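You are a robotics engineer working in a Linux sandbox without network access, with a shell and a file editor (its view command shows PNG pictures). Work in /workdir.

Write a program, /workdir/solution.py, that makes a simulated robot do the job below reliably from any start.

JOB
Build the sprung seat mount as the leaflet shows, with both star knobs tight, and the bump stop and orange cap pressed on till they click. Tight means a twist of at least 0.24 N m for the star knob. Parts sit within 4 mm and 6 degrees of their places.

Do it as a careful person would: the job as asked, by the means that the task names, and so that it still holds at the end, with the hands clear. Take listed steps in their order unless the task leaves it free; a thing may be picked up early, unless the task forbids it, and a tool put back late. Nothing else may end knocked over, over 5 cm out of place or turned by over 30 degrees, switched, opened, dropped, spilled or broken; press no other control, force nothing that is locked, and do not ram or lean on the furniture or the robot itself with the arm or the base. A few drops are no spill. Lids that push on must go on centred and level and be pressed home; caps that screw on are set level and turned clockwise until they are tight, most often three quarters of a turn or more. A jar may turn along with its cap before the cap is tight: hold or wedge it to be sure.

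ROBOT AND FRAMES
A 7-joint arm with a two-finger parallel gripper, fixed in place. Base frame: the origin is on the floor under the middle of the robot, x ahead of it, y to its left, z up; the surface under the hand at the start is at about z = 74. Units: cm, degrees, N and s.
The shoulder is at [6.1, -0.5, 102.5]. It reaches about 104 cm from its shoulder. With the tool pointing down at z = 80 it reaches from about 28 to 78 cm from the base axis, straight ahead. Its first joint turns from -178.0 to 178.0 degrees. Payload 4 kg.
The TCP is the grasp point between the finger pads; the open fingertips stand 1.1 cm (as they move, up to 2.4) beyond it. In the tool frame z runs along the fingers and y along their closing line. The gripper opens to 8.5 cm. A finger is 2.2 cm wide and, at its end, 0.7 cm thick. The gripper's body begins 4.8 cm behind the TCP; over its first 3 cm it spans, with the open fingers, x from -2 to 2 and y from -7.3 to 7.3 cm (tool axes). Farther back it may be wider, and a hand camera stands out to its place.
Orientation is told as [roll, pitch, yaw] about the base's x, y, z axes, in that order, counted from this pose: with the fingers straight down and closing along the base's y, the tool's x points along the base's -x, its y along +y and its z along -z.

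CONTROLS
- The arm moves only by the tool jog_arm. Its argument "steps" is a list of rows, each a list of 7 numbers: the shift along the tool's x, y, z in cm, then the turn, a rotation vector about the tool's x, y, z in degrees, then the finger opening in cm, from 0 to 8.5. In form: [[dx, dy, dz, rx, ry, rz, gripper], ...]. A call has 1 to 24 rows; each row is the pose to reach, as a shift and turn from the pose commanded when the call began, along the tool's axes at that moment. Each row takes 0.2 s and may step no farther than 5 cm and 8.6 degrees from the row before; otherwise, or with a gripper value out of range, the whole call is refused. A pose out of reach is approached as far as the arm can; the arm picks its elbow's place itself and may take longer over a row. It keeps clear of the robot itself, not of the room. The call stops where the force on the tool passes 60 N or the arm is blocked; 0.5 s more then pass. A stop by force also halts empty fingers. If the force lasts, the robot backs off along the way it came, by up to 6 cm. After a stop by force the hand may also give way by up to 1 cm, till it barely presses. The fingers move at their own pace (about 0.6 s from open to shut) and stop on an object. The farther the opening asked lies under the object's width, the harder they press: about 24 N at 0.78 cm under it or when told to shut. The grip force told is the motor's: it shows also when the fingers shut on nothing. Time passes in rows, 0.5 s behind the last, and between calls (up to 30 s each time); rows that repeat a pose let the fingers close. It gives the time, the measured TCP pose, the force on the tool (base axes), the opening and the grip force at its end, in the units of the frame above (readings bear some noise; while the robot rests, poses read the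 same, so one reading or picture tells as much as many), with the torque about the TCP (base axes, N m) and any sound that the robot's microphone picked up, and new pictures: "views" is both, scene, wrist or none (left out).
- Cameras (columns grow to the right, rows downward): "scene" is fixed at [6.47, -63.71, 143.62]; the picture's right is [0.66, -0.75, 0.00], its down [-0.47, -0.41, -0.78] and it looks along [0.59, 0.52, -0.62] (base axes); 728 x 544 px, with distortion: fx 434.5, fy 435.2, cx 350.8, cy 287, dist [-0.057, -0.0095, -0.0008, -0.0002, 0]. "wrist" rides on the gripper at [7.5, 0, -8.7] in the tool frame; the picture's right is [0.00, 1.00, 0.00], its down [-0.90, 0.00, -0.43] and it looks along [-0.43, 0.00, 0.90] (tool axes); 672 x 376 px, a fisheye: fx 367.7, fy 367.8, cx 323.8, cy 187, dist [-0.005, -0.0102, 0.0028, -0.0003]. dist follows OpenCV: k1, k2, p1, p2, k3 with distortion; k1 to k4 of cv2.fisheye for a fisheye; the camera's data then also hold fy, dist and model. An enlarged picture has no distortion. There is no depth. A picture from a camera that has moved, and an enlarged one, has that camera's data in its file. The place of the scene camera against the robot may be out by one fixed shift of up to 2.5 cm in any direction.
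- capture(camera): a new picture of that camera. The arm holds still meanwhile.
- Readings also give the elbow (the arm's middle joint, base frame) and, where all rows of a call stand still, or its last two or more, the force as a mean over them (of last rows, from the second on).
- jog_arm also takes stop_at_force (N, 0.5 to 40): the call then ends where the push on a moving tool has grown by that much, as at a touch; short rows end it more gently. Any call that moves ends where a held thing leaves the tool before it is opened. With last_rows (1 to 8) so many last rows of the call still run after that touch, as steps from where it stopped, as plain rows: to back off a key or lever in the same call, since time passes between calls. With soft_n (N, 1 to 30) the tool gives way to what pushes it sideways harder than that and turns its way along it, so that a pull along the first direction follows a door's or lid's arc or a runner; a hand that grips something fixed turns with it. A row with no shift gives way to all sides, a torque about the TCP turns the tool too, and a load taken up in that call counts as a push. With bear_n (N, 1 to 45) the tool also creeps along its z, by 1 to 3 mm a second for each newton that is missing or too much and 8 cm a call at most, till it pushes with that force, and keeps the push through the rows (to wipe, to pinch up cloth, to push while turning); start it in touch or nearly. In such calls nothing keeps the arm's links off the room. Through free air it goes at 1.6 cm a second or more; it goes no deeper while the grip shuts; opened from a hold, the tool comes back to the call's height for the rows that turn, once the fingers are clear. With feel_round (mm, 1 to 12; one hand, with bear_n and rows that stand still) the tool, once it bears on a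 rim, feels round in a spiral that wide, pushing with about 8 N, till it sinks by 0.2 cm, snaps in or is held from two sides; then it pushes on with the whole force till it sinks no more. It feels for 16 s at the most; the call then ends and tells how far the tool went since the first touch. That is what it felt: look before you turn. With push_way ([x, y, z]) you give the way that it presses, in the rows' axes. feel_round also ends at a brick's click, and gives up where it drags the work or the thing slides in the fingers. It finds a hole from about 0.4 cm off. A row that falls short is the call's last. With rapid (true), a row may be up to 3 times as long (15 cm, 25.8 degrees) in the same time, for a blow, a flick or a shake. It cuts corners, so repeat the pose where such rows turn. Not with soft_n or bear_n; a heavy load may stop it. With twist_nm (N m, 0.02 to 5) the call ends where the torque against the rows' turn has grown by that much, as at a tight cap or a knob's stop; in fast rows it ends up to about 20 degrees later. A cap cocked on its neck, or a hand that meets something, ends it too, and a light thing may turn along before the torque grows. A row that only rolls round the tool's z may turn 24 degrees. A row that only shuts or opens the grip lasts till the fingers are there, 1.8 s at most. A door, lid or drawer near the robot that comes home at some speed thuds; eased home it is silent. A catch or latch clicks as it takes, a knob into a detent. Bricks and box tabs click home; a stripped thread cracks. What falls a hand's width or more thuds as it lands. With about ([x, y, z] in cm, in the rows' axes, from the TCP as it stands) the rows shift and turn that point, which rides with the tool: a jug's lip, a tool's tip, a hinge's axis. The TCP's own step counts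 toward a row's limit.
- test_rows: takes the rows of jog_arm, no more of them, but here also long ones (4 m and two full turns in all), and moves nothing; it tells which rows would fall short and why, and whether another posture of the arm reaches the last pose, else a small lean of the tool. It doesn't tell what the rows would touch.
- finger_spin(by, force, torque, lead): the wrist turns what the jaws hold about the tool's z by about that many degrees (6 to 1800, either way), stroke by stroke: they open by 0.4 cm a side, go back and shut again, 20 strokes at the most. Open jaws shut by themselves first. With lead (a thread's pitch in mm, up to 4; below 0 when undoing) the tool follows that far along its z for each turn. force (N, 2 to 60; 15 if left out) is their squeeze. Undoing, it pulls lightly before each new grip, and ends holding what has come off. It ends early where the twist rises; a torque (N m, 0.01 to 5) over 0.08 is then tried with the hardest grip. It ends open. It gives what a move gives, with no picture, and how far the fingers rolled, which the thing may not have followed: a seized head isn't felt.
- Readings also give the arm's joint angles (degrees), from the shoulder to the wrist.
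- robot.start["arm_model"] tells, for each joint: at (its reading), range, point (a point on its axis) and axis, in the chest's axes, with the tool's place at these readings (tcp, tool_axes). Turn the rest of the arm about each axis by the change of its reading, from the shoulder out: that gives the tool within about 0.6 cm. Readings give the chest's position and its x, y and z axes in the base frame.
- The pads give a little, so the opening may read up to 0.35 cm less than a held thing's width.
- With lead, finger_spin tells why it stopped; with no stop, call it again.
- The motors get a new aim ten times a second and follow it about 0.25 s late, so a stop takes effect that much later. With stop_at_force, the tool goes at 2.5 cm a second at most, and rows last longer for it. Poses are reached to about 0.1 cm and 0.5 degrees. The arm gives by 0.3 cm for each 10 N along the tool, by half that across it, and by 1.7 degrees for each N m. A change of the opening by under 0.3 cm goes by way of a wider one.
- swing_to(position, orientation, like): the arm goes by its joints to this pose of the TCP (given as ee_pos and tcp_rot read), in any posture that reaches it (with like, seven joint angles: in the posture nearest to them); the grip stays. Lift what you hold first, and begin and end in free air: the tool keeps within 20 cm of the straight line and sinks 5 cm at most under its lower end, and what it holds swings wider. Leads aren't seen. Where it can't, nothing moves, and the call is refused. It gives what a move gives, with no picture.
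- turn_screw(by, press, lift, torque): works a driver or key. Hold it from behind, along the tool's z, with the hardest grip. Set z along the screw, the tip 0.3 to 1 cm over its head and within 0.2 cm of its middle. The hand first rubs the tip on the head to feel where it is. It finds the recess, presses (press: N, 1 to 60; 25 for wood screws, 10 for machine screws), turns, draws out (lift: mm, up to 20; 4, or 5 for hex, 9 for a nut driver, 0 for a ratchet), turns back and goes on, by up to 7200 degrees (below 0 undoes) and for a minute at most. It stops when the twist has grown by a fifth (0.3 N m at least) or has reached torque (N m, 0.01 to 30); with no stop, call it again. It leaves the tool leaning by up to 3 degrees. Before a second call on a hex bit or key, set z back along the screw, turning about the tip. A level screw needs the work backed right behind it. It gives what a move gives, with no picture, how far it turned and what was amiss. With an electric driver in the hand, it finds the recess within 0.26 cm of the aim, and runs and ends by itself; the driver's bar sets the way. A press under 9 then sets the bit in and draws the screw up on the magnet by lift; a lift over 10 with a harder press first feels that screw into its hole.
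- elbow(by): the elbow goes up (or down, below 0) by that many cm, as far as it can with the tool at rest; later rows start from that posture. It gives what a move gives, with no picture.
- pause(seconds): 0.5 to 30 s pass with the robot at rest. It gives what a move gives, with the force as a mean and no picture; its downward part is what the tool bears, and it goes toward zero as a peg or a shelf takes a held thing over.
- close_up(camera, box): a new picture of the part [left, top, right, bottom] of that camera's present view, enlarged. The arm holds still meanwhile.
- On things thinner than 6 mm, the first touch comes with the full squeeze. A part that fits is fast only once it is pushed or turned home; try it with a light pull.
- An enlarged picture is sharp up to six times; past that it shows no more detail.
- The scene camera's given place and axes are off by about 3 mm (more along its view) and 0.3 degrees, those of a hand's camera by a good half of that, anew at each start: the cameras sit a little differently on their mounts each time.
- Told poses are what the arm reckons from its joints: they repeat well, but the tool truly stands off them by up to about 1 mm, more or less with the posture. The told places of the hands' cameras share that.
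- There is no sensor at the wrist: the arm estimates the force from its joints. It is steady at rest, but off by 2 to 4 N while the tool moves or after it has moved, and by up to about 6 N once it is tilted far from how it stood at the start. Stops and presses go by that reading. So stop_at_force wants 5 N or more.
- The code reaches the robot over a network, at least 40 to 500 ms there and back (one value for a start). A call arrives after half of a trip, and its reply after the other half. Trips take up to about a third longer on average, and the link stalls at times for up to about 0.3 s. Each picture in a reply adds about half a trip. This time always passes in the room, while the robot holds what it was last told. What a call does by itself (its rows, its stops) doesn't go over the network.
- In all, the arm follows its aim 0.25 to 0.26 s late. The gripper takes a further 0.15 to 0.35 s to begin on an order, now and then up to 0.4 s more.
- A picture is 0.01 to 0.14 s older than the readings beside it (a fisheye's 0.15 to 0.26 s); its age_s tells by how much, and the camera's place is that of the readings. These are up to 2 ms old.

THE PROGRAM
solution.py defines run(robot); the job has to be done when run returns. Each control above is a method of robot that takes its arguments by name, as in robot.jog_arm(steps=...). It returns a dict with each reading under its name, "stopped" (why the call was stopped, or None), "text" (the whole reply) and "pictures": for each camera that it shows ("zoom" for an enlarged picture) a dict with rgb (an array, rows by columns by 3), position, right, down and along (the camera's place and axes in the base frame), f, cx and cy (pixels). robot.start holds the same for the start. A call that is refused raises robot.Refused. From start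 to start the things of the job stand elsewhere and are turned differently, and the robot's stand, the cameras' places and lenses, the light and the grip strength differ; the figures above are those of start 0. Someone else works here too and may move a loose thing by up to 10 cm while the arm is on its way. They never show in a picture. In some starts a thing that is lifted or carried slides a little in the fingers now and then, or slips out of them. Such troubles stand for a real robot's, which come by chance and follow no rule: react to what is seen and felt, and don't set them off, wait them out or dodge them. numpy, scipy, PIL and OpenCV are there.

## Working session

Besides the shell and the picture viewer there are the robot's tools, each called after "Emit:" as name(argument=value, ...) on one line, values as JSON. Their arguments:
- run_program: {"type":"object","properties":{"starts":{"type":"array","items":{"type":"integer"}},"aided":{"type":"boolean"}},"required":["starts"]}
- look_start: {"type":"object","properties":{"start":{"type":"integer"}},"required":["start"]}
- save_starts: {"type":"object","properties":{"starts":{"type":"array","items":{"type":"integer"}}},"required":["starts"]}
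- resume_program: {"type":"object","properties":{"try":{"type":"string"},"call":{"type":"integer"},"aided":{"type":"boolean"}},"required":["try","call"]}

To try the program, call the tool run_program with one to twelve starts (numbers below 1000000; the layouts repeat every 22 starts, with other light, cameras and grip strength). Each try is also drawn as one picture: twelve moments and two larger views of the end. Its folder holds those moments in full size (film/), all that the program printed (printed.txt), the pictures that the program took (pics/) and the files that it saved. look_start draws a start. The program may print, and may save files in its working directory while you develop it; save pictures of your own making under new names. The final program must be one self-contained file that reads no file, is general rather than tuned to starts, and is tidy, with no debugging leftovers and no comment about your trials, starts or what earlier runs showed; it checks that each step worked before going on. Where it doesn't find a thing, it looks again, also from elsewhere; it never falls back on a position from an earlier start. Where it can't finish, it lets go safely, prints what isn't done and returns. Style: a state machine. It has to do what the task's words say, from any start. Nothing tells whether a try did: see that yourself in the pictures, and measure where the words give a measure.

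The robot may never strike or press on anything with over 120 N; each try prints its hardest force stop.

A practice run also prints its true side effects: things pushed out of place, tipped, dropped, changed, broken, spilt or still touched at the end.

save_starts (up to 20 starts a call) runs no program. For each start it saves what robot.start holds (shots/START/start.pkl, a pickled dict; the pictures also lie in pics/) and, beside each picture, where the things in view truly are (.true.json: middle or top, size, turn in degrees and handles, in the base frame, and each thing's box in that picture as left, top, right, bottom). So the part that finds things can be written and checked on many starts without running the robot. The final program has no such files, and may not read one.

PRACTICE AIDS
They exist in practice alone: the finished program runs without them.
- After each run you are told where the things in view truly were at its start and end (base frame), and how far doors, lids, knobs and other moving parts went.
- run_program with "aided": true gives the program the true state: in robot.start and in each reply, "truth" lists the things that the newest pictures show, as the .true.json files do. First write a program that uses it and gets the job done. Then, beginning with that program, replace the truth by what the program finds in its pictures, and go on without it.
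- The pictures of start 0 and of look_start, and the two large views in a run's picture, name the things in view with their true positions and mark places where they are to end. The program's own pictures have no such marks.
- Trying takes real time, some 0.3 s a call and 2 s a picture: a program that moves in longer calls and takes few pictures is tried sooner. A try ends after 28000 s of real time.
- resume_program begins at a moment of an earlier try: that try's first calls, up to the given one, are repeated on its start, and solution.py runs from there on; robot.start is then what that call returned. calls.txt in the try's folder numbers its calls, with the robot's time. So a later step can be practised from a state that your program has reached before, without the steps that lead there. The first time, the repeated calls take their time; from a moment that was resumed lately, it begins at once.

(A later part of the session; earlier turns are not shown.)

```bash
cd /workdir; cat src/a_head.py src/b_shapes.py src/c_parts.py
```

```text
"""Builds the sprung seat mount of the leaflet with one arm and its hand camera.

Units are cm, degrees and N, in the robot's base frame unless a name says otherwise.
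"""
import copy
import itertools

import cv2
import numpy as np
from scipy import ndimage
from scipy.optimize import least_squares
from scipy.spatial import ConvexHull, cKDTree
from scipy.spatial.transform import Rotation

UP = np.array([0.0, 0.0, 1.0])


# ----------------------------------------------------------------------------- geometry

def unit(v):
    v = np.asarray(v, float)
    return v / np.maximum(np.linalg.norm(v, axis=-1, keepdims=True), 1e-12)


def turn(rotvec):
    """Rotation matrix of a rotation vector in degrees."""
    return Rotation.from_rotvec(np.asarray(rotvec, float), degrees=True).as_matrix()


def turn_z(angle):
    return turn([0.0, 0.0, angle])


def rotvec(matrix):
    return Rotation.from_matrix(matrix).as_rotvec(degrees=True)


def angle_between(a, b):
    return float(np.degrees(np.arctan2(np.linalg.norm(np.cross(a, b)), np.dot(a, b))))


def align(a, b):
    """The smallest rotation that takes direction a to direction b."""
    axis = np.cross(a, b)
    if np.linalg.norm(axis) < 1e-9:
        axis = np.cross(a, [1.0, 0.0, 0.0] if abs(unit(a)[0]) < 0.9 else [0.0, 1.0, 0.0])
    return turn(unit(axis) * angle_between(a, b))


def wrap(angle, period=360.0):
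    return (angle + period / 2) % period - period / 2


def heading(v):
    return float(np.degrees(np.arctan2(v[1], v[0])))


def level(angle):
    """The horizontal unit vector with that heading."""
    return np.array([np.cos(np.radians(angle)), np.sin(np.radians(angle)), 0.0])


def flat_distance(a, b):
    return float(np.hypot(a[0] - b[0], a[1] - b[1]))


class Pose:
    """A rigid placement: position p and axes R (columns)."""

    def __init__(self, p=(0, 0, 0), R=None):
        self.p = np.array(p, float)
        self.R = np.eye(3) if R is None else np.array(R, float)

    def __matmul__(self, other):
        return Pose(self.apply(other.p), self.R @ other.R)

    def inverse(self):
        return Pose(-self.R.T @ self.p, self.R.T)

    def apply(self, points):
        return np.asarray(points, float) @ self.R.T + self.p

    def local(self, points):
        return (np.asarray(points, float) - self.p) @ self.R

    def shifted(self, by):
        return Pose(self.p + by, self.R)

    def raised(self, by):
        return self.shifted(UP * by)

    def turned(self, R, about):
        return Pose(about + R @ (self.p - about), R @ self.R)

    @property
    def axis(self):
        return self.R[:, 2]

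    @property
    def tilt(self):
        return angle_between(self.axis, UP)


# ----------------------------------------------------------------------------- shapes

class Lathe:
    """A turned solid: a profile of (radius, height) corners, bottom first, up the outside.

    lobes = (count, depth) makes it a star. With smooth, only its outline shows as an edge.
    """
    CELL = 0.01

    def __init__(self, profile, at=(0, 0, 0), lobes=(0, 0.0), smooth=False, sides=72):
        self.profile = np.array(profile, float)
        self.at, self.lobes, self.smooth = np.array(at, float), lobes, smooth
        self.radius = self.profile[:, 0].max() * (1 + lobes[1])
        self.low, self.high = self.profile[:, 1].min(), self.profile[:, 1].max()
        phi = np.arange(sides) * 2 * np.pi / sides
        r = self.profile[:, :1] * self.swell(phi)
        z = np.broadcast_to(self.profile[:, 1:], r.shape)
        self.grid = np.stack([r * np.cos(phi), r * np.sin(phi), z], -1) + self.at
        above, beside = np.roll(self.grid, -1, 0), np.roll(self.grid, -1, 1)
        across = np.roll(above, -1, 1)
        self.normals = np.cross(across - self.grid, above - beside)
        self.middles = (self.grid + above + beside + across) / 4
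        half = (self.profile - [0, self.low]) / self.CELL
        both = np.vstack([half, half[::-1] * [-1, 1]])
        self.section = np.zeros((int(half[:, 1].max()) + 5, int(half[:, 0].max()) + 5), np.uint8)
        for outline in (both[:len(half)], both[len(half):]):
            cv2.fillPoly(self.section, [np.round(outline + [0, 2]).astype(np.int32)], 1)
        self.section = cv2.erode(self.section, np.ones((5, 5), np.uint8))

    def swell(self, phi):
        return 1 + self.lobes[1] * np.cos(self.lobes[0] * phi)

    def edges(self, eye):
        """Points and tangents of the rims and outlines that face the eye."""
        front = np.einsum('ijk,ijk->ij', self.normals, eye - self.middles) > 0
        below = np.roll(front, 1, 0)
        rim = (front != below) if self.smooth else (front | below)
        rim &= self.profile[:, :1] > 0.05
        along = np.roll(self.grid, -1, 1) - np.roll(self.grid, 1, 1)
        points, tangents = [self.grid[rim]], [along[rim]]
        outward = (np.roll(self.profile, -1, 0) - self.profile)[:, 1:] > 0
        for i, j in zip(*np.nonzero((front != np.roll(front, 1, 1)) & outward)):
            a, b = self.grid[i, j], self.grid[(i + 1) % len(self.grid), j]
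            count = int(np.linalg.norm(b - a) / 0.14)
            points.append(a + np.outer((np.arange(count) + 0.5) / max(count, 1), b - a))
            tangents.append(np.tile(b - a, (count, 1)))
        return np.vstack(points), np.vstack(tangents)

    def inside(self, points):
        q = points - self.at
        r = np.hypot(q[..., 0], q[..., 1])
        if self.lobes[0]:
            r = r / self.swell(np.arctan2(q[..., 1], q[..., 0]))
        rows = np.clip(np.round((q[..., 2] - self.low) / self.CELL + 2), 0, self.section.shape[0] - 1)
        cols = np.minimum(np.round(r / self.CELL), self.section.shape[1] - 1)
        return self.section[rows.astype(int), cols.astype(int)] > 0

    def bounds(self):
        return (self.at + [-self.radius, -self.radius, self.low],
                self.at + [self.radius, self.radius, self.high])

    def skin(self, gap):
        """Points on the surface, about gap apart."""
        rings = []
        for a, b in zip(self.grid, np.roll(self.grid, -1, 0)):
            count = int(np.ceil(np.linalg.norm(b[0] - a[0]) / gap))
            rings += [a + (b - a) * k / count for k in range(count)]
        step = max(1, min(9, int(self.grid.shape[1] * gap / (2 * np.pi * self.radius))))
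        return np.vstack([ring[::step] for ring in rings])


class Slab:
    """A flat rectangular plate from height 0 up, with round holes (x, y, radius)."""

    def __init__(self, length, width, thickness, holes=()):
        self.half, self.holes = np.array([length / 2, width / 2]), holes
        self.thickness = thickness

    def edges(self, eye):
        corners = np.array([[1, -1], [1, 1], [-1, 1], [-1, -1], [1, -1]]) * self.half
        points, tangents = [], []
        for a, b in zip(corners, corners[1:]):
            count = int(np.linalg.norm(b - a) / 0.3)
            line = a + np.outer((np.arange(count) + 0.5) / count, b - a)
            for z in (0.0, self.thickness):
                points.append(np.c_[line, np.full(count, z)])
                tangents.append(np.tile(np.r_[b - a, 0], (count, 1)))
        phi = np.arange(28) * 2 * np.pi / 28
        ring = np.c_[np.cos(phi), np.sin(phi), 0 * phi]
        for x, y, r in self.holes:
            points.append(ring * r + [x, y, self.thickness if eye[2] > 0 else 0.0])
            tangents.append(np.cross(UP, ring))
        return np.vstack(points), np.vstack(tangents)

    def inside(self, points):
        return ((np.abs(points[..., :2]) < self.half - 0.02).all(-1)
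                & (np.abs(points[..., 2] - self.thickness / 2) < self.thickness / 2 - 0.02))

    def bounds(self):
        return np.r_[-self.half, 0.0], np.r_[self.half, self.thickness]

    def skin(self, gap):
        x, y = (np.linspace(-h, h, int(2 * h / gap) + 2) for h in self.half)
        return np.stack(np.meshgrid(x, y, [0.0, self.thickness]), -1).reshape(-1, 3)


def box_span(low, high, starts, directions):
    """Where along each ray it enters and leaves an upright box."""
    steps = np.where(np.abs(directions) < 1e-9, 1e-9, directions)
    a, b = (low - starts) / steps, (high - starts) / steps
    return np.maximum(np.minimum(a, b).max(-1), 0.0), np.maximum(a, b).min(-1)


class Shape:
    """A rigid thing made of lathes and slabs."""

    def __init__(self, *pieces, gap=0.5):
        self.pieces = pieces
        self.points = np.vstack([piece.skin(gap) for piece in pieces])
        self.hulls = [skin[ConvexHull(skin).vertices] for skin in (piece.skin(0.4) for piece in pieces)]
        self.height = self.points[:, 2].max()
        self.radius = np.hypot(self.points[:, 0], self.points[:, 1]).max()
        self.middle = UP * (self.height + self.points[:, 2].min()) / 2
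        self.span = np.linalg.norm(self.points - self.middle, axis=1).max()

    def outlines(self, pose):
        """The corners of each piece's convex hull, for the shape at this pose."""
        return [pose.apply(hull) for hull in self.hulls]

    def hides(self, points, eye):
        """Which points (own frame) this shape hides from the eye."""
        hidden = np.zeros(len(points), bool)
        directions = unit(eye - points)
        for piece in self.pieces:
            enter, leave = box_span(*piece.bounds(), points, directions)
            hit = np.nonzero((leave > enter + 0.02) & ~hidden)[0]
            share = np.linspace(0.12, 1, 22) ** 2
            t = enter[hit, None] + (leave - enter)[hit, None] * share
            hidden[hit] = piece.inside(points[hit, None] + t[..., None] * directions[hit, None]).any(1)
        return hidden

    def edges(self, eye):
        points, tangents = map(np.vstack, zip(*(piece.edges(eye) for piece in self.pieces)))
        seen = ~self.hides(points, eye)
        return points[seen], unit(tangents[seen])


# ----------------------------------------------------------------------------- the parts

class Kind:
    """A sort of part.

    band: (low, high, width) of the stretch to grip it by; girth: the same for its widest stretch.
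    tilts: how far its axis may stand from upright where it lies. most_lean: how far the hand
    may lean against that axis while it is mounted. reversible: it is the same either way up.
    """

    def __init__(self, name, colour, shape, band, girth=None, tilts=(0, 90), most_lean=50, reversible=False):
        self.name, self.colour, self.shape = name, colour, shape
        self.band, self.girth = band, girth or band
        self.tilts, self.most_lean, self.reversible = tilts, most_lean, reversible


def washer(radius, bore, low, high, edge):
    outside = [(radius - edge, low), (radius, low + edge), (radius, high - edge), (radius - edge, high)]
    return Shape(Lathe([(bore, low + 0.1), (bore + 0.1, low)] + (outside if edge else outside[1:3])
                       + [(bore + 0.1, high), (bore, high - 0.1)]))


def pin(radius, low, high, edge, at=(0, 0, 0)):
    return Lathe([(0, low), (radius, low), (radius, high - edge), (radius - edge, high), (0, high)],
                 at, sides=36)


def post(low, at=(0, 0, 0)):
    return Lathe([(0, low), (0.6, low), (0.6, POST_TOP - 1.35), (0.5, POST_TOP - 1.25),
                  (0.5, POST_TOP - 0.1), (0.4, POST_TOP), (0, POST_TOP)], at, sides=36)


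BASE_THICKNESS, PEG_TOP, POST_TOP, POST_X = 0.8, 1.8, 12.2, 8.0
PLATE_THICKNESS, SPINDLE_TOP = 0.6, 5.2
TRAY_SIZE, TRAY_FLOOR, RIM_HEIGHT, RIM_WIDTH = (31.2, 26.2), 0.4, 1.35, 0.45
LEAFLET_SIZE, LEAFLET_LEAN, LEAFLET_FOOT = (42.0, 30.0), 20.0, 13.0
TABLE = 74.0

SEAT_PROFILE = [(0.675, 0.1), (0.775, 0), (2.5, 0), (2.5, 0.8), (1.435, 0.8), (1.435, 1.6),
                (1.235, 1.8), (0.775, 1.8), (0.675, 1.7)]
SEAT = Kind('spring seat', 'black', Shape(Lathe(SEAT_PROFILE)),
            (0.8, 1.6, 2.87), (0.0, 0.8, 5.0), tilts=(0, 90, 142, 180))
BUSH = Kind('guide bush', 'pale', Shape(Lathe([(r, 1.8 - z) for r, z in SEAT_PROFILE[::-1]])),
            (1.0, 1.8, 5.0), tilts=(0, 38, 90, 180))
SPRING = Kind('coil spring', 'red', Shape(Lathe(
    [(1.6, 0.3), (1.67, 0.12), (1.85, 0.05), (2.02, 0.12), (2.08, 0.3), (2.08, 6.65), (2.02, 6.83),
     (1.85, 6.9), (1.67, 6.83), (1.6, 6.65)], smooth=True)), (4.0, 7.0, 4.2), reversible=True)
BUMP = Kind('bump stop', 'black', Shape(Lathe(
    [(0, 1.0), (0.5, 1.0), (0.5, 0), (1.8, 0), (1.8, 1.8), (1.35, 2.2), (1.55, 2.8), (1.1, 3.2),
     (1.1, 3.7), (0.99, 3.91), (0.8, 4.0), (0, 4.0)])), (0.4, 1.8, 3.6), tilts=(0, 90, 105, 180), most_lean=15)
BUFFER = Kind('rebound buffer', 'yellow', washer(1.5, 0.675, 0, 1.4, 0.1), (0.1, 1.3, 3.0), reversible=True)
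KNOB = Kind('star knob', 'black', Shape(
    Lathe([(0, 1.0), (0.5, 1.0), (0.5, 0), (1.1, 0), (1.1, 1.4), (0, 1.4)]),
    Lathe([(0, 1.3), (1.7, 1.3), (1.78, 1.335), (1.815, 1.42), (1.815, 2.48), (1.78, 2.565), (1.7, 2.6),
           (0, 2.8)], lobes=(6, 0.098), smooth=True, sides=120)),
    (1.4, 2.5, 3.4), tilts=(0, 62, 90, 180), most_lean=8)
RACE = Kind('bearing race', 'pale', washer(2.4, 0.875, 0, 0.8, 0.07), (0.05, 0.75, 4.8), reversible=True)
CAGE = Kind('ball cage', 'yellow', washer(2.4, 0.875, 0.05, 0.85, 0), (0.1, 0.8, 4.75), reversible=True)
FLANGE = Kind('seat flange', 'pale', Shape(Lathe(
    [(0.875, 0.1), (0.975, 0), (4.2, 0), (4.2, 0.5), (1.6, 0.5), (1.6, 1.9), (1.5, 2.0), (0.975, 2.0),
     (0.875, 1.9)])), (0.5, 1.9, 3.2), (0.0, 0.5, 8.4), tilts=(0, 90, 150, 180))
CAP = Kind('orange cap', 'orange',
           Shape(Lathe([(0, 1.0), (0.8, 1.0), (0.8, 0), (1.4, 0), (1.4, 1.3), (0, 1.6)])),
           (0.1, 1.3, 2.8), tilts=(0, 90, 180), most_lean=15)
PLATE = Kind('bridge plate', 'green', Shape(
    Slab(21.0, 5.2, PLATE_THICKNESS, [(POST_X, 0, 0.69), (-POST_X, 0, 0.69)]),
    pin(0.8, PLATE_THICKNESS, SPINDLE_TOP, 0.2)), (1.6, 5.0, 1.6), tilts=(0,), most_lean=35)
ROUND_KINDS = (SEAT, BUMP, SPRING, BUSH, BUFFER, KNOB, RACE, CAGE, FLANGE, CAP)

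BASE = Shape(Slab(25.0, 11.0, BASE_THICKNESS, [(x, y, 0.4) for x in (11, -11) for y in (4, -4)]),
             post(BASE_THICKNESS, (POST_X, 0, 0)), post(BASE_THICKNESS, (-POST_X, 0, 0)),
             pin(0.5, BASE_THICKNESS, PEG_TOP, 0.15))
TRAY = Shape(Slab(*TRAY_SIZE, 1.15), gap=2.0)


def fingertip(opening):
    """How far the fingertips stand beyond the TCP at this opening."""
    return 1.1 + 1.3 * (np.sqrt(1 - ((opening / 2 - 0.48) / 5.7) ** 2) - 0.75) / 0.25


def hand_boxes(opening):
    """Boxes (low corners, high corners) that enclose the hand, in the tool frame."""
    half, tip = opening / 2, fingertip(opening)
    finger = [((-1.1, half, tip - 1.2), (1.1, half + 0.75, tip)),
              ((-1.1, half, tip - 3.8), (1.1, half + 1.2, tip - 1.2)),
              ((-2.0, half, -6.0), (2.0, half + 3.1, tip - 3.7)),
              ((-2.0, 0.0, -10.0), (2.0, max(half + 3.1, 6.4), -4.8))]
    mirrored = [((a[0], -b[1], a[2]), (b[0], -a[1], b[2])) for a, b in finger]
    body = [((-4.4, -4.4, -36.0), (4.4, 4.4, -7.8)), ((-6.5, -2.0, -13.5), (-3.5, 2.0, -8.0)),
            ((4.0, -1.8, -12.5), (10.5, 1.8, -7.9)), ((3.0, -4.7, -19.0), (8.5, 4.7, -14.0))]
    boxes = np.array(finger + mirrored + body)
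    return boxes[:, 0], boxes[:, 1]


FINGER_BOXES = 8


def box_corners(low, high):
    pick = np.array([[i & 1, i >> 1 & 1, i >> 2] for i in range(8)], bool)
    return np.where(pick, high[..., None, :], low[..., None, :])
```

```bash
cd /workdir; cat src/d_view.py src/e_arm.py src/f_control.py
```

```text
# ----------------------------------------------------------------------------- pictures and fits

class View:
    """An enlarged picture of the hand camera, with the camera's corrected place."""

    def __init__(self, picture, tool, opening, mount):
        self.rgb = picture['rgb']
        self.f, self.centre = picture['f'], np.array([picture['cx'], picture['cy']])
        self.size = np.array(self.rgb.shape[1::-1])
        self.told = Pose(picture['position'], np.c_[picture['right'], picture['down'], picture['along']])
        self.camera = self.told @ mount
        self.tool, self.opening = tool, opening
        self.layers = {}

    def shrunk(self, factor):
        small = copy.copy(self)
        small.size = np.round(self.size * min(factor, 1.0)).astype(int)
        small.rgb = cv2.resize(self.rgb, tuple(small.size), interpolation=cv2.INTER_AREA)
        factor = small.size[0] / self.size[0]
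        small.f, small.centre, small.layers = self.f * factor, (self.centre + 0.5) * factor - 0.5, {}
        return small

    def project(self, points):
        q = self.camera.local(points)
        return self.f * q[..., :2] / np.maximum(q[..., 2:], 0.05) + self.centre

    def on_level(self, pixels, z):
        """Where the rays through these pixels meet the level z."""
        q = (np.asarray(pixels, float) - self.centre) / self.f
        rays = np.concatenate([q, np.ones_like(q[..., :1])], -1) @ self.camera.R.T
        return self.camera.p + rays * (z - self.camera.p[2]) / np.minimum(rays[..., 2:], -0.05)

    def scale(self, point):
        """Pixels for each cm at that point."""
        return self.f / max(self.camera.local(point)[2], 1.0)

    def frames(self, pixels, margin=3):
        return ((pixels > margin) & (pixels < self.size - 1 - margin)).all(-1)

    def hidden_by_hand(self, points):
        low, high = (b[:FINGER_BOXES, None] for b in hand_boxes(self.opening))
        starts = self.tool.local(points)
        enter, leave = box_span(low, high, starts, self.tool.local(self.camera.p) - starts)
        return (np.minimum(leave, 1.0) > enter + 0.01).any(0)

    def silhouette(self, clouds, grow=0):
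        """Mask of the convex outlines of these point clouds."""
        mask = np.zeros(self.rgb.shape[:2], np.uint8)
        for cloud in clouds:
            cloud = cloud[self.camera.local(cloud)[:, 2] > 0.5]
            if len(cloud) > 2:
                pixels = np.round(np.clip(self.project(cloud), -8000, 8000)).astype(np.int32)
                cv2.fillConvexPoly(mask, cv2.convexHull(pixels), 1)
        return grown(mask, grow)

    def hand_mask(self):
        corners = box_corners(*hand_boxes(self.opening))[:FINGER_BOXES]
        return self.silhouette(self.tool.apply(corners), 0.02 * self.f)

    def layer(self, colour, blur):
        """The picture as edges are sought in it, and the strength of its grain."""
        colour = colour if colour in ('red', 'green outline') else None
        if (colour, blur) not in self.layers:
            image = np.sqrt(255 * (self.rgb.astype(np.float32) + 4))
            if colour:
                smooth = cv2.GaussianBlur(image, (0, 0), 0.8)
                redness = np.log(smooth[..., 0] / smooth[..., 1])
                if colour == 'red':
                    tint = redness - 0.25
                else:
                    tint = np.minimum(-redness, np.log(smooth[..., 1] / smooth[..., 2]))
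                image = np.repeat(np.clip(tint * 400, 0, 60)[..., None], 3, -1)
            image = cv2.GaussianBlur(image, (0, 0), blur)
            slope = np.linalg.norm(image[::4, 1:] - image[::4, :-1], axis=-1)
            self.layers[colour, blur] = image, max(float(np.median(slope)), 0.35 / blur)
        return self.layers[colour, blur]


def grown(mask, by):
    size = 2 * int(round(by)) + 1
    return cv2.dilate(mask.astype(np.uint8), cv2.getStructuringElement(cv2.MORPH_ELLIPSE, (size, size))) > 0


def eroded(mask, by):
    return ~grown(~mask, by)


def sample(image, pixels):
    pixels = pixels.astype(np.float32)
    return cv2.remap(image, pixels[..., 0], pixels[..., 1], cv2.INTER_LINEAR, borderMode=cv2.BORDER_REPLICATE)


class Fit:
    """Fits a shape's edges to one picture.

    spread: how far the pose may be from the guess, as shifts (cm) along and turns (degrees)
    about axes. search: how far (cm) to look for it across the picture. others: (shape, pose)
    pairs that may hide it. Gives pose, support (the share of its edges that the picture
    shows), seen (the share of it in view) and evidence (edge length shown less length missed).
    """

    def __init__(self, view, shape, guess, spread, search=0.0, axes=None, others=(), colour=None):
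        self.view, self.shape, self.others, self.colour = view, shape, others, colour
        self.pose, self.guess = guess, guess
        self.support = self.seen = self.evidence = 0.0
        self.information = np.zeros((6, 6))
        self.spread = np.r_[spread[:3], np.radians(spread[3:])]
        self.prior = np.kron(np.eye(2), np.eye(3) if axes is None else axes.T) / self.spread[:, None]
        self.scale = view.scale(guess.apply(shape.middle))
        if not self.trace():
            return
        if search:
            self.sweep(search)
        reach = 1.5 if colour == 'green outline' else 0.3
        window = max(0.9 * min(self.spread[:3].max(), reach) * self.scale, 4.0)
        for step in range(14):
            if step % 3 == 0 and not self.trace():
                return
            self.improve(max(window * 0.75 ** max(step - 2, 0), 2.5))
        if self.trace():
            self.judge()

    def trace(self):
        """Picks the edge points that should show; False if there are too few."""
        view, eye = self.view, self.view.camera.p
        points, tangents = self.shape.edges(self.pose.local(eye))
        placed = self.pose.apply(points)
        keep = view.frames(view.project(placed)) & ~view.hidden_by_hand(placed)
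        for shape, pose in self.others:
            keep &= ~shape.hides(pose.local(placed), pose.local(eye))
        self.points, self.tangents = points[keep], tangents[keep]
        self.seen = float(keep.mean()) if len(keep) else 0.0
        return keep.sum() >= 12

    def projected(self):
        placed = self.pose.apply(self.points)
        pixels = self.view.project(placed)
        along = unit(self.view.project(placed + 0.01 * self.tangents @ self.pose.R.T) - pixels)
        return placed, pixels, along, along[:, ::-1] * [-1, 1]

    def sweep(self, search):
        """Tries shifts on a grid, across the line of sight or along the table."""
        cell = max(1, int(round(search * self.scale / 9)))
        image, grain = self.view.layer(self.colour, max(1.0, 0.6 * cell))
        _, pixels, _, normals = self.projected()
        every = max(1, len(pixels) // 250)
        pixels, normals = pixels[::every], normals[::every]
        steps = np.arange(-9, 10) * cell
        shifts = np.stack(np.meshgrid(steps, steps), -1).reshape(-1, 2)
        shifts = shifts[np.linalg.norm(shifts, axis=1) <= search * self.scale + cell / 2]
        at = pixels + shifts[:, None]
        slope = np.linalg.norm(sample(image, at + normals * 0.5) - sample(image, at - normals * 0.5), axis=-1)
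        best = shifts[np.argmax((slope / (slope + 6 * grain)).mean(1))]
        middle = self.view.camera.local(self.pose.apply(self.shape.middle))
        rate = self.scale * np.c_[np.eye(2), -middle[:2] / middle[2]] @ self.view.camera.R.T
        loose = np.linalg.inv(self.prior[:3, :3].T @ self.prior[:3, :3])
        self.pose = self.pose.shifted(loose @ rate.T @ np.linalg.solve(rate @ loose @ rate.T, best))

    def match(self, window):
        """For each edge point: its offset to the picture's nearest strong edge, and the weight."""
        blur = 1.0 if window < 8 else 2.0
        image, grain = self.view.layer(self.colour, blur)
        placed, pixels, along, normals = self.projected()
        offsets = np.arange(-np.ceil(window / blur) * 2 - 2, np.ceil(window / blur) * 2 + 3) * blur / 2
        line = pixels[:, None] + normals[:, None] * offsets[:, None]
        strip = sum(sample(image, line + k * along[:, None]) for k in (-1.5, 0, 1.5)) / 3
        slope = np.linalg.norm(strip[:, 2:] - strip[:, :-2], axis=-1) / (blur * grain)
        middle, offsets = slope[:, 1:-1], offsets[2:-2]
        peaks = (middle >= slope[:, 2:]) & (middle > slope[:, :-2]) & (middle > 2.0)
        merit = peaks * middle / (middle + 6) * np.exp(-0.5 * (offsets / (0.7 * window)) ** 2)
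        rows, best = np.arange(len(pixels)), merit.argmax(1)
        before, top, after = (slope[rows, best + k] for k in range(3))
        found = offsets[best] + blur / 4 * (before - after) / np.minimum(before - 2 * top + after, -1e-6)
        weight = (merit.max(1) > 0) * np.clip((top - 1.5) / 4, 0, 1)
        return placed, normals, np.where(weight > 0, found, 0.0), weight

    def improve(self, window):
        placed, normals, offset, weight = self.match(window)
        camera, pivot = self.view.camera, self.pose.apply(self.shape.middle)
        q = camera.local(placed)
        slopes = np.c_[normals, -(normals * q[:, :2]).sum(1) / q[:, 2]] * (self.view.f / q[:, 2:])
        slopes = slopes @ camera.R.T
        jacobian = np.c_[slopes, np.cross(placed - pivot, slopes)]
        away = np.r_[pivot - self.guess.apply(self.shape.middle),
                     np.radians(rotvec(self.pose.R @ self.guess.R.T))]
        stiffness = self.prior.T @ self.prior
        noise = 0.8 * window
        step = np.zeros(6)
        for _ in range(4):
            share = weight / (1 + ((offset - jacobian @ step) / (0.3 * window)) ** 2) / noise ** 2
            self.information = jacobian.T @ (jacobian * share[:, None])
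            step = np.linalg.solve(self.information + stiffness,
                                   jacobian.T @ (share * offset) - stiffness @ away)
        self.pose = self.pose.turned(turn(np.degrees(step[3:])), pivot).shifted(step[:3])

    def judge(self):
        slack = max(1.0, (0.1 if self.colour == 'red' else 0.025) * self.scale)
        _, _, offset, weight = self.match(max(2.5, slack))
        self.shown = (np.abs(offset) < slack) * np.minimum(2 * weight, 1)
        self.support = float(self.shown.mean())
        pixels = self.projected()[1]
        cells = np.round(pixels / max(3.0, 0.2 * self.scale)).astype(int)
        _, index = np.unique(cells, axis=0, return_inverse=True)
        shown = np.zeros(index.max() + 1)
        np.maximum.at(shown, index.ravel(), self.shown)
        self.evidence = float((shown - 0.5 * (1 - shown)).sum())


# ----------------------------------------------------------------------------- arm

SHOULDER = np.array([6.0, 0.0, 102.5])
UPPER_ARM, FOREARM, HAND_LENGTH = 42.1, 31.45, 30.95
TOOL_DOWN = np.diag([-1.0, 1.0, -1.0])
FULL_OPENING = 8.5


def azimuth(p):
    return heading(p - SHOULDER)


def reach_of(p):
    return flat_distance(p, SHOULDER)


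def around(bearing, reach, z):
    return np.r_[SHOULDER[:2], z] + reach * level(bearing)


def tool_axes(bearing, lean, twist):
    """Tool axes from a lean (about the radial and the tangential axis) and a twist.

    With no twist the camera stands on the side away from the robot.
    """
    return turn_z(bearing) @ turn([lean[0], lean[1], 0.0]) @ turn_z(twist + 180) @ TOOL_DOWN


def tool_coordinates(pose):
    """Azimuth, reach, height, the two leans and the twist of a tool pose."""
    bearing = azimuth(pose.p)
    R = turn_z(-bearing) @ pose.R
    lean = align(-UP, R[:, 2])
    twist = wrap(heading((lean.T @ R @ TOOL_DOWN)[:, 0]) - 180)
    return np.r_[bearing, reach_of(pose.p), pose.p[2], rotvec(lean)[:2], twist]


def tool_pose(c):
    return Pose(around(*c[:3]), tool_axes(c[0], c[3:5], c[5]))


def joints_for(pose):
    """Joint angles with the elbow up, or None where the wrist is out of reach."""
    wrist = pose.p - HAND_LENGTH * pose.axis - SHOULDER
    far = np.linalg.norm(wrist)
    bend = (far ** 2 - UPPER_ARM ** 2 - FOREARM ** 2) / (2 * UPPER_ARM * FOREARM)
    if abs(bend) > 1:
        return None
    q4 = np.arccos(bend)
    q2 = np.arccos(wrist[2] / far) - np.arctan2(FOREARM * np.sin(q4), UPPER_ARM + FOREARM * bend)
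    q1, q2, q4 = heading(wrist), np.degrees(q2), np.degrees(q4)
    M = (turn_z(q1) @ turn([0.0, q2 + q4, 0.0])).T @ pose.R @ turn_z(180)
    q5 = wrap(heading(M[:, 2]), 180)
    M = turn_z(-q5) @ M
    q6 = np.degrees(np.arctan2(M[0, 2], M[2, 2]))
    return np.array([q1, q2, 0.0, q4, -q5, q6, -np.degrees(np.arctan2(M[1, 0], M[1, 1]))])


def strain(pose):
    """Zero for an easy pose; over 1 it counts as out of reach."""
    q = joints_for(pose)
    if q is None:
        return 1.5 + np.linalg.norm(pose.p - HAND_LENGTH * pose.axis - SHOULDER) / 100
    return max(0.0, (42 - q[3]) / 22, (q[3] - 134) / 8, (8 - q[1]) / 12, (abs(q[5]) - 100) / 12,
               (abs(q[6]) - 125) / 32, (abs(q[4]) - 60) / 25, (abs(q[4]) - abs(q[5]) - 10) / 25)


def eased(c):
    """The same tool coordinates, leaned inward or outward just enough to be easy to reach."""
    best = None
    for extra in sorted(range(-45, 31, 3), key=abs):
        trial = c + [0, 0, 0, 0, extra, 0]
        value = strain(tool_pose(trial * [1, 1, 1, 1, 1, 0]))
        if best is None or value < best[0]:
            best = value, trial
        if value < 0.35:
            break
    return best[1]


CAMERA_IN_TOOL = Pose([7.5, 0.0, -8.7], np.c_[[0, 1, 0], [-0.9026, 0, -0.4305], [-0.4305, 0, 0.9026]])
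FISHEYE_F, FISHEYE_CENTRE, FISHEYE_SIZE = 367.7, np.array([323.8, 187.0]), np.array([672, 376])


def between(a, b, share):
    return Pose(a.p + (b.p - a.p) * share, turn(rotvec(b.R @ a.R.T) * share) @ a.R)


def straight(a, b, step=4.6):
    """Poses on the straight way from a to b, no farther apart than one row may go."""
    count = int(np.ceil(max(np.linalg.norm(b.p - a.p) / step, np.linalg.norm(rotvec(b.R @ a.R.T)) / 8, 1)))
    return [between(a, b, (k + 1) / count) for k in range(count)]


class Arm:
    """The robot's controls in terms of poses. pose is measured, aim is the pose commanded."""

    def __init__(self, robot):
        self.robot = robot
        self.mount = Pose()
        self.sounds = ''
        self.read(robot.start)
        self.aim, self.grip = self.pose, min(self.opening, FULL_OPENING)

    def read(self, reply):
        self.reply = reply
        axes = Rotation.from_euler('xyz', reply['tcp_rot'], degrees=True).as_matrix() @ TOOL_DOWN
        self.pose = Pose(reply['ee_pos'], axes)
        self.joints = np.array(reply['joint angles'])
        self.opening, self.squeeze = reply['opening'], reply['grasp_force']
        self.force = np.array(reply.get('mean force', reply['contact_force']))
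        self.stopped = reply['stopped']

    def follow(self, poses, free=False, **options):
        """Runs through the poses; False if the call was stopped. free: nothing is touched."""
        for first in range(0, len(poses), 24):
            start, part = self.aim, poses[first:first + 24]
            rows = [[*start.local(q.p), *rotvec(start.R.T @ q.R), self.grip] for q in part]
            self.read(self.robot.jog_arm(steps=np.array(rows).tolist(), **options))
            self.aim = part[-1]
            way = self.aim.p - start.p
            if self.stopped or 'bear_n' in options:
                way = self.aim.axis if 'bear_n' in options else unit(way)
                self.aim = self.aim.shifted(way * (way @ (self.pose.p - self.aim.p)))
            if np.linalg.norm(self.pose.p - self.aim.p) > (0.5 if free else 1.8) or (free and self.stopped):
                self.aim = self.pose
            elif free:
                self.aim = between(self.aim, self.pose, min(1.0, 0.3 + np.linalg.norm(way) / 40))
            if self.stopped:
                return False
        return True

    def line(self, goal, hold=0, step=4.6, **options):
        return self.follow(straight(self.aim, goal, step) + [goal] * hold, **options)

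        self.grip = float(np.clip(opening, 0.0, FULL_OPENING))
        self.follow([self.aim])

    def arc(self, start, goal):
        """Poses on a way round the robot's first joint that keeps the wrist from winding up."""
        a, b = tool_coordinates(start), tool_coordinates(goal)
        a[5] = self.joints[6] + wrap(a[5] - self.joints[6])
        for count in range(1, 400):
            poses = [tool_pose(a + (b - a) * k / count) for k in range(count + 1)]
            if all(len(straight(p, q)) == 1 for p, q in zip(poses, poses[1:])):
                return poses[1:]

    def swing(self, goal):
        orientation = Rotation.from_matrix(goal.R @ TOOL_DOWN).as_euler('xyz', degrees=True)
        self.read(self.robot.swing_to(position=goal.p.tolist(), orientation=orientation.tolist(),
                                      like=joints_for(goal).tolist()))
        self.aim = self.pose

    def picture(self, box):
        reply = self.robot.close_up(camera='wrist', box=[int(round(edge)) for edge in box])
        return View(reply['pictures']['zoom'], self.pose, self.opening, self.mount)

    def look_at(self, points, margin=1.0):
        """An enlarged picture that takes in these points, with a margin in cm."""
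        q = (self.pose @ CAMERA_IN_TOOL).local(points)
        off_axis = np.arctan2(np.hypot(q[:, 0], q[:, 1]), q[:, 2])
        pixels = FISHEYE_CENTRE + FISHEYE_F * off_axis[:, None] * unit(q[:, :2])
        spare = FISHEYE_F * margin / np.linalg.norm(q, axis=1).mean()
        low, high = pixels.min(0), pixels.max(0)
        middle = np.clip((low + high) / 2, 40, FISHEYE_SIZE - 40)
        half = np.clip((high - low).max() / 2 + spare, 56, 280)
        half = np.minimum(half, np.minimum(middle, FISHEYE_SIZE - middle))
        return self.picture([*(middle - half), *(middle + half)])
```

```bash
cd /workdir; cat src/g_see.py src/h_world.py
```

```text
# ----------------------------------------------------------------------------- finding things

def log_colours(rgb):
    """Red against green, blue against green, and brightness, as logarithms."""
    image = np.log(cv2.GaussianBlur(rgb.astype(np.float32), (0, 0), 0.7) + 4)
    return np.stack([image[..., 0] - image[..., 1], image[..., 2] - image[..., 1], image[..., 1]], -1)


def wood_colour(views):
    """The table top's colour in this light; all other colours are judged against it."""
    colours = np.vstack([log_colours(view.rgb)[::4, ::4].reshape(-1, 3) for view in views])
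    red, blue = colours[:, 0], colours[:, 1]
    woody = (red > 0.08) & (red < 0.5) & (blue > -0.7) & (red - blue > 0.4)
    return np.median(colours[woody], 0) if woody.any() else None


class Scan:
    """One picture, shrunk to about 10 pixels a cm and sorted into masks by colour."""

    def __init__(self, view, wood):
        self.full = view
        self.view = view.shrunk(10 / view.scale(view.on_level(view.size / 2, TABLE)))
        red, blue, light = np.moveaxis(log_colours(self.view.rgb) - wood, -1, 0)
        self.seen = ~self.view.hand_mask()
        masks = {'wood': (np.abs(red) < 0.1) & (np.abs(blue) < 0.14),
                 'blue': (red < -0.3) & (blue > 0.6),
                 'green': (red < -0.36) & (blue < 0.35),
                 'red': (red > 0.25) & (blue > -0.08),
                 'orange': (red > 0.18) & (blue < -0.14),
                 'yellow': (red > -0.33) & (red < 0.16) & (blue < np.where(red < -0.1, 0.08, -0.15))}
        grounds = np.concatenate([light[masks[name] & self.seen] + darker
                                  for name, darker in (('wood', 0.0), ('blue', 0.34), ('green', 0.25))])
        light = light - (np.median(grounds) if len(grounds) > 100 else 0.0)
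        neutral = (red > -0.4) & (red < -0.09) & (blue > 0.18) & (blue < 0.62) & ~masks['green']
        masks.update(black=neutral & (light < -0.62), pale=neutral & (light >= -0.62),
                     table=masks['wood'] & (light > -0.45))
        self.masks = {name: mask & self.seen for name, mask in masks.items()}

    def at(self, mask, points):
        """The mask's values where these points appear; False outside the picture."""
        pixels = self.view.project(points)
        cols, rows = np.moveaxis(np.clip(np.round(pixels), 0, self.view.size - 1).astype(int), -1, 0)
        return mask[rows, cols] & self.view.frames(pixels, 0)

    def patches(self, colour, allowed):
        """The solid patches of one colour, with their holes filled."""
        mask = self.masks[colour] & allowed
        if colour in ('red', 'yellow'):
            mask = eroded(grown(mask, 3), 3)
        holes, count = ndimage.label(~mask)
        mask |= (np.bincount(holes.ravel(), minlength=count + 1) < 1200)[holes]
        return grown(eroded(mask, 3), 3)


class Overhead:
    """The colours of several scans, as a map of one level seen from above."""
    CELL = 0.5
    CORNER, CELLS = np.array([-25.0, -95.0]), (290, 400)

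    def __init__(self, scans, z):
        self.scans, self.z = scans, z
        self.points = self.place(np.moveaxis(np.indices(self.CELLS), 0, -1))
        self.looks = sum(scan.at(scan.seen, self.points).astype(int) for scan in scans)

    def place(self, cells):
        flat = self.CORNER + np.asarray(cells) * self.CELL
        return np.concatenate([flat, np.full_like(flat[..., :1], self.z)], -1)

    def share(self, *colours):
        votes = sum(scan.at(scan.masks[colour], self.points).astype(np.float32)
                    for scan in self.scans for colour in colours)
        return votes / np.maximum(self.looks, 1).astype(np.float32)

    def covered(self, pose, size):
        return (np.abs(pose.local(self.points)[..., :2]) < np.array(size) / 2).all(-1)

    def rectangle(self, inside, outside, size, yaws=range(0, 180, 3), open_back=False):
        """The pose of the rectangle that best parts inside from outside, and how well it is filled."""
        reach = int(np.hypot(*size) / 2 / self.CELL) + 5
        offsets = (np.moveaxis(np.indices((2 * reach + 1,) * 2), 0, -1) - reach) * self.CELL
        field = (inside - outside).astype(np.float32)
        best = (-np.inf, None)
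        for yaw in yaws:
            local = offsets @ turn_z(yaw)[:2, :2]
            beyond = (np.abs(local) - np.array(size) / 2).max(-1)
            border = (beyond >= 0) & (beyond < 1.5) & ~(open_back & (local[..., 1] > size[1] / 2))
            score = cv2.filter2D(field, -1, (beyond < 0).astype(np.float32) - border)
            cell = np.unravel_index(score.argmax(), score.shape)
            if score[cell] > best[0]:
                best = score[cell], Pose([*self.place(cell)[:2], TABLE], turn_z(yaw))
        return best[1], float(field[self.covered(best[1], size)].mean())


class Thing:
    """A loose part. With no kind, it is something in the way that was not recognised."""

    def __init__(self, kind, pose, score=0.0, shape=None, colour=None):
        self.kind, self.pose, self.score = kind, pose, score
        self.shape, self.colour = shape or kind.shape, colour or kind.colour
        self.detail = 0.0

    @property
    def middle(self):
        return self.pose.apply(self.shape.middle)

    @property
    def points(self):
        return self.pose.apply(self.shape.points)


def overlap(view, mask, known, outlines):
    """How well a silhouette agrees with a mask where the picture is known: 0 to 1."""
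    pixels = view.project(np.vstack(outlines))
    low = np.clip(pixels.min(0).astype(int) - 9, 0, view.size - 1)
    high = np.clip(pixels.max(0).astype(int) + 10, low + 1, view.size)
    crop = np.s_[low[1]:high[1], low[0]:high[0]]
    body = np.zeros(high[::-1] - low[::-1], np.uint8)
    for outline in outlines:
        corners = np.round(np.clip(view.project(outline) - low, -2000, 2000) * 8).astype(np.int32)
        cv2.fillConvexPoly(body, cv2.convexHull(corners), 1, shift=3)
    body = body > 0
    either = (body | (grown(body, 7) & mask[crop])) & known[crop]
    return float((body & mask[crop] & known[crop]).sum() / max(either.sum(), 0.6 * body.sum(), 1))


def resting_poses(kind, view, pixel, floor):
    """The ways a part of this kind may lie on the floor so that its middle shows at the pixel."""
    spins = (0, 20, 40) if kind is KNOB else (0,)
    for tilt in kind.tilts:
        for yaw in (0,) if tilt % 180 == 0 else range(0, 180 if kind.reversible else 360, 15):
            for spin in spins:
                R = turn_z(yaw) @ turn([0, tilt, 0]) @ turn_z(spin)
                hull = np.vstack(kind.shape.hulls) @ R.T
                height = (hull[:, 2].max() - hull[:, 2].min()) / 2
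                middle = view.on_level(pixel, floor + height)
                pose = Pose(middle - (hull.max(0) + hull.min(0)) / 2, R)
                outline = cv2.moments(cv2.convexHull(view.project(hull + pose.p).astype(np.float32)))
                centre = np.array([outline['m10'], outline['m01']]) / max(outline['m00'], 1e-6)
                yield pose.shifted(middle - view.on_level(centre, floor + height))


def recognise(scan, colour, mask, known, seeds, floors, others):
    """The part that best explains the patch round these seed pixels, or None."""
    guesses = []
    for kind in (kind for kind in ROUND_KINDS if kind.colour == colour):
        for floor in floors:
            for seed in seeds:
                guesses += [(overlap(scan.view, mask, known, kind.shape.outlines(pose)), kind, pose)
                            for pose in resting_poses(kind, scan.view, seed, floor)]
    guesses.sort(key=lambda guess: -guess[0])
    best, tried = None, []
    for match, kind, pose in guesses:
        flat = round(pose.tilt) % 180 == 0
        if match < max(0.4, guesses[0][0] - (0.25 if flat else 0.1)):
            continue
        if any(kind is k and angle_between(pose.axis, p.axis) < 25 and np.linalg.norm(pose.p - p.p) < 0.8
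               for k, p in tried) or (not flat and len(tried) > 12):
            continue
        tried.append((kind, pose))
        fit = Fit(scan.full, kind.shape, pose, [0.4, 0.4, 0.1, *[0.5 if flat else 6] * 2, 20], 0.9,
                  others=others, colour=colour)
        propped = Fit(scan.full, kind.shape, fit.pose, [0.4, 0.4, 0.3, 8, 8, 20], others=others, colour=colour)
        if propped.evidence > fit.evidence + 0.08 * abs(fit.evidence) + 4:
            fit = propped
        score = (overlap(scan.view, mask, known, kind.shape.outlines(fit.pose)) + 0.6 * fit.support
                 + 0.002 * fit.evidence + (0.08 if fit.pose.tilt < 15 else 0.0))
        if best is None or score > best.score:
            best = Thing(kind, fit.pose, score)
    return best


def fit_plate(view, guess, others):
    """The bridge plate near the guess, however it is propped up."""
    rough = Fit(view, Shape(PLATE.shape.pieces[0]), guess, [1.5, 1.5, 0.8, 1, 8, 8], 1.5, guess.R, others,
                'green outline').pose
    fits = [Fit(view, PLATE.shape, rough.turned(turn(rough.R[:, 0] * roll), rough.p), [0.4, 0.4, 0.4, 6, 3, 2],
                0.5, rough.R, others) for roll in (0, -8, 8, -16, 16, -24, 24)]
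    return max(fits, key=lambda fit: fit.evidence)


class World:
    """What is known about the table. built holds the mounted parts, with poses in the base's frame."""
    RECOGNISED = 1.1

    def __init__(self):
        self.wood = self.table = self.leaflet = self.base = None
        self.trays, self.loose, self.built, self.snags = [], [], [], []

    # ---- what stands where

    def assembly(self):
        if self.base is None:
            return []
        return [(BASE, self.base)] + [(thing.shape, self.base @ thing.pose) for thing in self.built]

    def solids(self, without=None):
        return self.assembly() + [(t.shape, t.pose) for t in self.loose if t is not without and t.kind]

    def near(self, point, distance, without=None):
        return [(shape, pose) for shape, pose in self.solids(without)
                if flat_distance(pose.p, point) < distance + shape.span]

    def platforms(self, without=None):
        """The level surfaces above the table top, highest first, as (pose, size, height)."""
        slabs = [(pose, 2 * shape.pieces[0].half, pose.p[2] + shape.pieces[0].thickness)
                 for shape, pose in self.solids(without) if shape in (BASE, PLATE.shape)]
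        slabs += [(tray, np.array(TRAY_SIZE) - 2 * RIM_WIDTH, TABLE + TRAY_FLOOR) for tray in self.trays]
        return sorted(slabs, key=lambda slab: -slab[2])

    def floors_behind(self, view, pixel):
        """The heights of the surfaces that a thing seen at this pixel may lie on."""
        heights = [z for pose, size, z in self.platforms()
                   if (np.abs(pose.local(view.on_level(pixel, z + 0.8))[:2]) < size / 2).all()]
        return heights + [TABLE] if not heights or heights[-1] > TABLE + 1 else heights

    def floor_under(self, point, without=None):
        return max([TABLE] + [z for pose, size, z in self.platforms(without)
                              if z < point[2] and (np.abs(pose.local(point)[:2]) < size / 2).all()])

    def edge_distance(self, point):
        """How far the point is inside the table's outline."""
        return cv2.pointPolygonTest(self.table[:, :2].astype(np.float32), tuple(map(float, point[:2])), True)

    def leaflet_faces(self, wider=0.0):
        """Points on the leaflet's board and on its foot."""
        x = np.linspace(-1, 1, 46) * (LEAFLET_SIZE[0] / 2 + wider)
        up = np.array([0, np.sin(np.radians(LEAFLET_LEAN)), np.cos(np.radians(LEAFLET_LEAN))])
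        return [self.leaflet.apply((x[:, None, None] * [1, 0, 0] + np.arange(length + 0.5)[:, None] * way)
                                   .reshape(-1, 3) + 0.3 * UP)
                for way, length in ((up, LEAFLET_SIZE[1]), (level(90), LEAFLET_FOOT))] if self.leaflet else []

    def rims(self):
        rings = []
        for inset in (0.0, RIM_WIDTH):
            corners = np.array([[1, 1], [-1, 1], [-1, -1], [1, -1], [1, 1]]) * (np.array(TRAY_SIZE) / 2 - inset)
            ring = np.vstack([np.linspace(a, b, 80) for a, b in zip(corners, corners[1:])])
            rings += [np.c_[ring, np.full(len(ring), z)] for z in (RIM_HEIGHT, RIM_HEIGHT / 2)]
        return [tray.apply(np.vstack(rings)) for tray in self.trays]

    def safe_height(self):
        """The height above which nothing but the leaflet is in the way."""
        return max([TABLE + POST_TOP] + [pose.p[2] + shape.height for shape, pose in self.solids()]) + 2.0

    def obstacles(self, *without):
        """Points on everything that the hand or its load must not touch."""
        clouds = [pose.apply(shape.points) for shape, pose in self.assembly()]
        clouds += [thing.points for thing in self.loose if thing not in without]
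        return np.vstack(clouds + self.rims() + self.leaflet_faces(1.5) + self.snags)

    # ---- taking in pictures

    def survey(self, views):
        """Finds everything anew from pictures that cover the table."""
        self.wood = wood_colour(views) if self.wood is None else self.wood
        if self.wood is None:
            return
        scans = [Scan(view, self.wood) for view in views]
        ground = Overhead(scans, TABLE)
        regions, _ = ndimage.label(grown(eroded(ground.share('table', 'blue') > 0.45, 2), 4))
        if not regions.any():
            return
        top = (regions == np.bincount(regions[regions > 0]).argmax()) & (ground.share('table') > 0.45)
        self.table = ground.points[top][ConvexHull(ground.points[top][:, :2]).vertices]
        on_table = np.zeros(top.shape, np.uint8)
        cv2.fillConvexPoly(on_table, cv2.convexHull(np.argwhere(top)[:, ::-1].astype(np.int32)), 1)
        self.find_leaflet(ground, on_table > 0)
        self.loose, self.snags = [], []
        self.find_trays(scans, on_table > 0)
        self.find_base(scans)
        self.find_plate(scans)
        for scan in sorted(scans, key=lambda scan: -scan.masks['table'].mean()):
            self.find_parts(scan)

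    def find_leaflet(self, ground, on_table):
        facing = int(azimuth(self.table.mean(0))) - 90
        paper = (ground.looks > 0) * eroded(on_table, 3) * (1 - ground.share('wood', 'blue'))
        pose, filled = ground.rectangle(paper * (0.5 + ground.share('pale') / 2), ground.share('wood', 'blue'),
                                        (LEAFLET_SIZE[0] + 1, 5), range(facing - 60, facing + 60, 2), True)
        if filled > 0.5:
            self.leaflet = pose.shifted(-2.5 * pose.R[:, 1])

    def find_trays(self, scans, on_table):
        rims = Overhead(scans, TABLE + 1.0)
        blue, self.trays = rims.share('blue') * on_table, []
        for _ in range(2):
            pose, filled = rims.rectangle(blue, rims.share('wood'), TRAY_SIZE)
            if filled > 0.4:
                blue = blue * ~rims.covered(pose, TRAY_SIZE)
                self.trays.append(self.fit_tray(self.best_view(scans, TRAY, pose), pose, 0.5))

    def fit_tray(self, view, pose, play):
        fit = Fit(view, TRAY, pose, [play, play, 0.02, 0.02, 0.02, 4 * play], play, others=self.near(pose.p, 20))
        return fit.pose if fit.evidence > 10 else pose

    @staticmethod
    def best_view(scans, shape, pose):
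        points = pose.apply(shape.points)
        return max(scans, key=lambda scan: scan.at(scan.seen, points).mean() ** 4 * scan.full.scale(pose.p)).full

    def green_on_table(self, scans, z):
        """An overhead map, and its green apart from the leaflet's print."""
        overhead = Overhead(scans, z)
        green = overhead.share('green')
        if self.leaflet:
            local = self.leaflet.local(overhead.points)
            green = green * ~((local[..., 1] > -0.5) & (np.abs(local[..., 0]) < 22 + local[..., 1]))
        return overhead, green

    def find_base(self, scans):
        """Looks for the base anywhere in these pictures; True if it is there."""
        overhead, green = self.green_on_table(scans, TABLE + BASE_THICKNESS)
        pose, filled = overhead.rectangle(green, overhead.share('wood', 'blue'), (25, 11))
        if filled < 0.35:
            return False
        if self.base is not None and pose.R[:, 0] @ self.base.R[:, 0] < 0:
            pose = Pose(pose.p, pose.R @ turn_z(180))
        view = self.best_view(scans, BASE, pose)
        fit = max((self.fit_base(view, Pose(pose.p, pose.R @ turn_z(yaw)), 2.0) for yaw in (0, -3, 3, -7, 7)),
                  key=lambda fit: fit.evidence)
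        fit = self.fit_base(view, fit.pose, 0.3)
        if fit.support > 0.45:
            self.base = fit.pose
        return fit.support > 0.45

    def fit_base(self, view, guess, search, others=()):
        guess = Pose([*guess.p[:2], TABLE], turn_z(heading(guess.R[:, 0])))
        others = [(thing.shape, guess @ thing.pose) for thing in self.built] + list(others)
        return Fit(view, BASE, guess, [0.4, 0.4, 0.05, 0.1, 0.1, 2], search, others=others)

    def find_plate(self, scans):
        """Looks for the loose bridge plate in these pictures."""
        if any(thing.kind is PLATE for thing in self.built):
            return
        overhead, green = self.green_on_table(scans, TABLE + 1.5)
        if self.base is not None:
            green = green * ~overhead.covered(self.base, (26.5, 12.5))
        pose, filled = overhead.rectangle(green, overhead.share('wood', 'blue'), (21, 5.2))
        if filled > 0.4:
            view = self.best_view(scans, PLATE.shape, pose)
            fit = fit_plate(view, pose.raised(0.9), self.assembly())
            plate = Thing(PLATE, fit.pose, 2 * fit.support)
            plate.detail = fit.scale * fit.seen ** 3
            self.loose = [thing for thing in self.loose if thing.kind is not PLATE] + [plate]

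    def find_parts(self, scan):
        """Checks the loose parts against one picture, and adds those that are new in it."""
        view = scan.view
        hiding = self.leaflet_faces(1.0) + [
            outline for shape, pose in self.solids() if shape is BASE or shape is PLATE.shape
            for outline in shape.outlines(pose)[1:]]
        hiding += [outline for thing in self.built if thing.kind is not PLATE
                   for outline in thing.shape.outlines(self.base @ thing.pose)]
        clear = scan.seen & ~view.silhouette(hiding, 3)
        rows, cols = np.indices(clear.shape)
        flat = view.on_level(np.stack([cols, rows], -1), TABLE)
        sides = unit(np.cross(UP, np.roll(self.table, -1, 0) - self.table))
        inside = np.min([(flat - corner) @ side for corner, side in zip(self.table, sides)], 0)
        for colour in ('red', 'orange', 'yellow', 'black', 'pale'):
            allowed = clear & (inside > {'red': -6.0, 'orange': -1.5, 'yellow': -1.5}.get(colour, 0.3))
            mask = scan.patches(colour, allowed)
            known = allowed & (mask | ~grown(scan.masks['red'] | self.covering(scan), 2))
            self.loose = [thing for thing in self.loose
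                          if thing.colour != colour or self.still_holds(scan, thing, mask, known)]
            self.add_parts(scan, colour, mask, known)

    def covering(self, scan):
        """Where the bridge plate shows, which may hide parts under it."""
        plates = [shape.outlines(pose)[0] for shape, pose in self.solids() if shape is PLATE.shape]
        return scan.view.silhouette(plates, 2) & scan.masks['green']

    @staticmethod
    def detail(scan, thing, known):
        """How well this picture shows the thing: its pixels a cm, less for what is hidden or aslant."""
        steep = unit(scan.view.camera.p - thing.middle)[2]
        return scan.full.scale(thing.middle) * scan.at(known, thing.points).mean() ** 3 * steep

    def still_holds(self, scan, thing, mask, known):
        """False where the picture shows that the thing has gone, or shows it better than before."""
        visible = scan.at(known, thing.points).mean()
        if visible < 0.5:
            return True
        match = overlap(scan.view, mask, known, thing.shape.outlines(thing.pose))
        return (match > (0.6 if visible > 0.9 and thing.kind else 0.15)
                and self.detail(scan, thing, known) < 1.2 * thing.detail)

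    def add_parts(self, scan, colour, mask, known):
        view = scan.view
        left = mask & ~view.silhouette([outline for thing in self.loose if thing.colour == colour
                                        for outline in thing.shape.outlines(thing.pose)], 4)
        for _ in range(10):
            depth = ndimage.distance_transform_edt(np.pad(left, 1))[1:-1, 1:-1]
            peak = np.array(np.unravel_index(depth.argmax(), depth.shape))
            floors = self.floors_behind(view, peak[::-1])
            scale = view.scale(view.on_level(peak[::-1], floors[0]))
            if depth.max() < 0.45 * scale:
                return
            regions, _ = ndimage.label(left)
            patch = regions == regions[tuple(peak)]
            centre = np.argwhere(patch).mean(0)
            seeds = [centre[::-1]] + ([peak[::-1]] if np.linalg.norm(peak - centre) > 0.7 * scale else [])
            spot = view.on_level(seeds[0], floors[0] + 1)
            thing = None
            if 2.5 < patch.sum() / scale ** 2 < 150:
                thing = recognise(scan, colour, mask, known, seeds, floors, self.near(spot, 6))
            if thing is None or thing.score < self.RECOGNISED:
                radius = min(np.sqrt(patch.sum() / np.pi) / scale, 4.0)
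                lump = Shape(pin(radius, 0, 7 if colour == 'red' else min(2 * radius, 3.0), 0.2))
                thing = Thing(None, Pose([*spot[:2], floors[0]]), 0.0, lump, colour)
                left &= ~patch
            else:
                left &= ~view.silhouette(thing.shape.outlines(thing.pose), 4)
            thing.detail = self.detail(scan, thing, known)
            if thing.kind or 2.5 < patch.sum() / scale ** 2 < 150:
                self.loose.append(thing)
```

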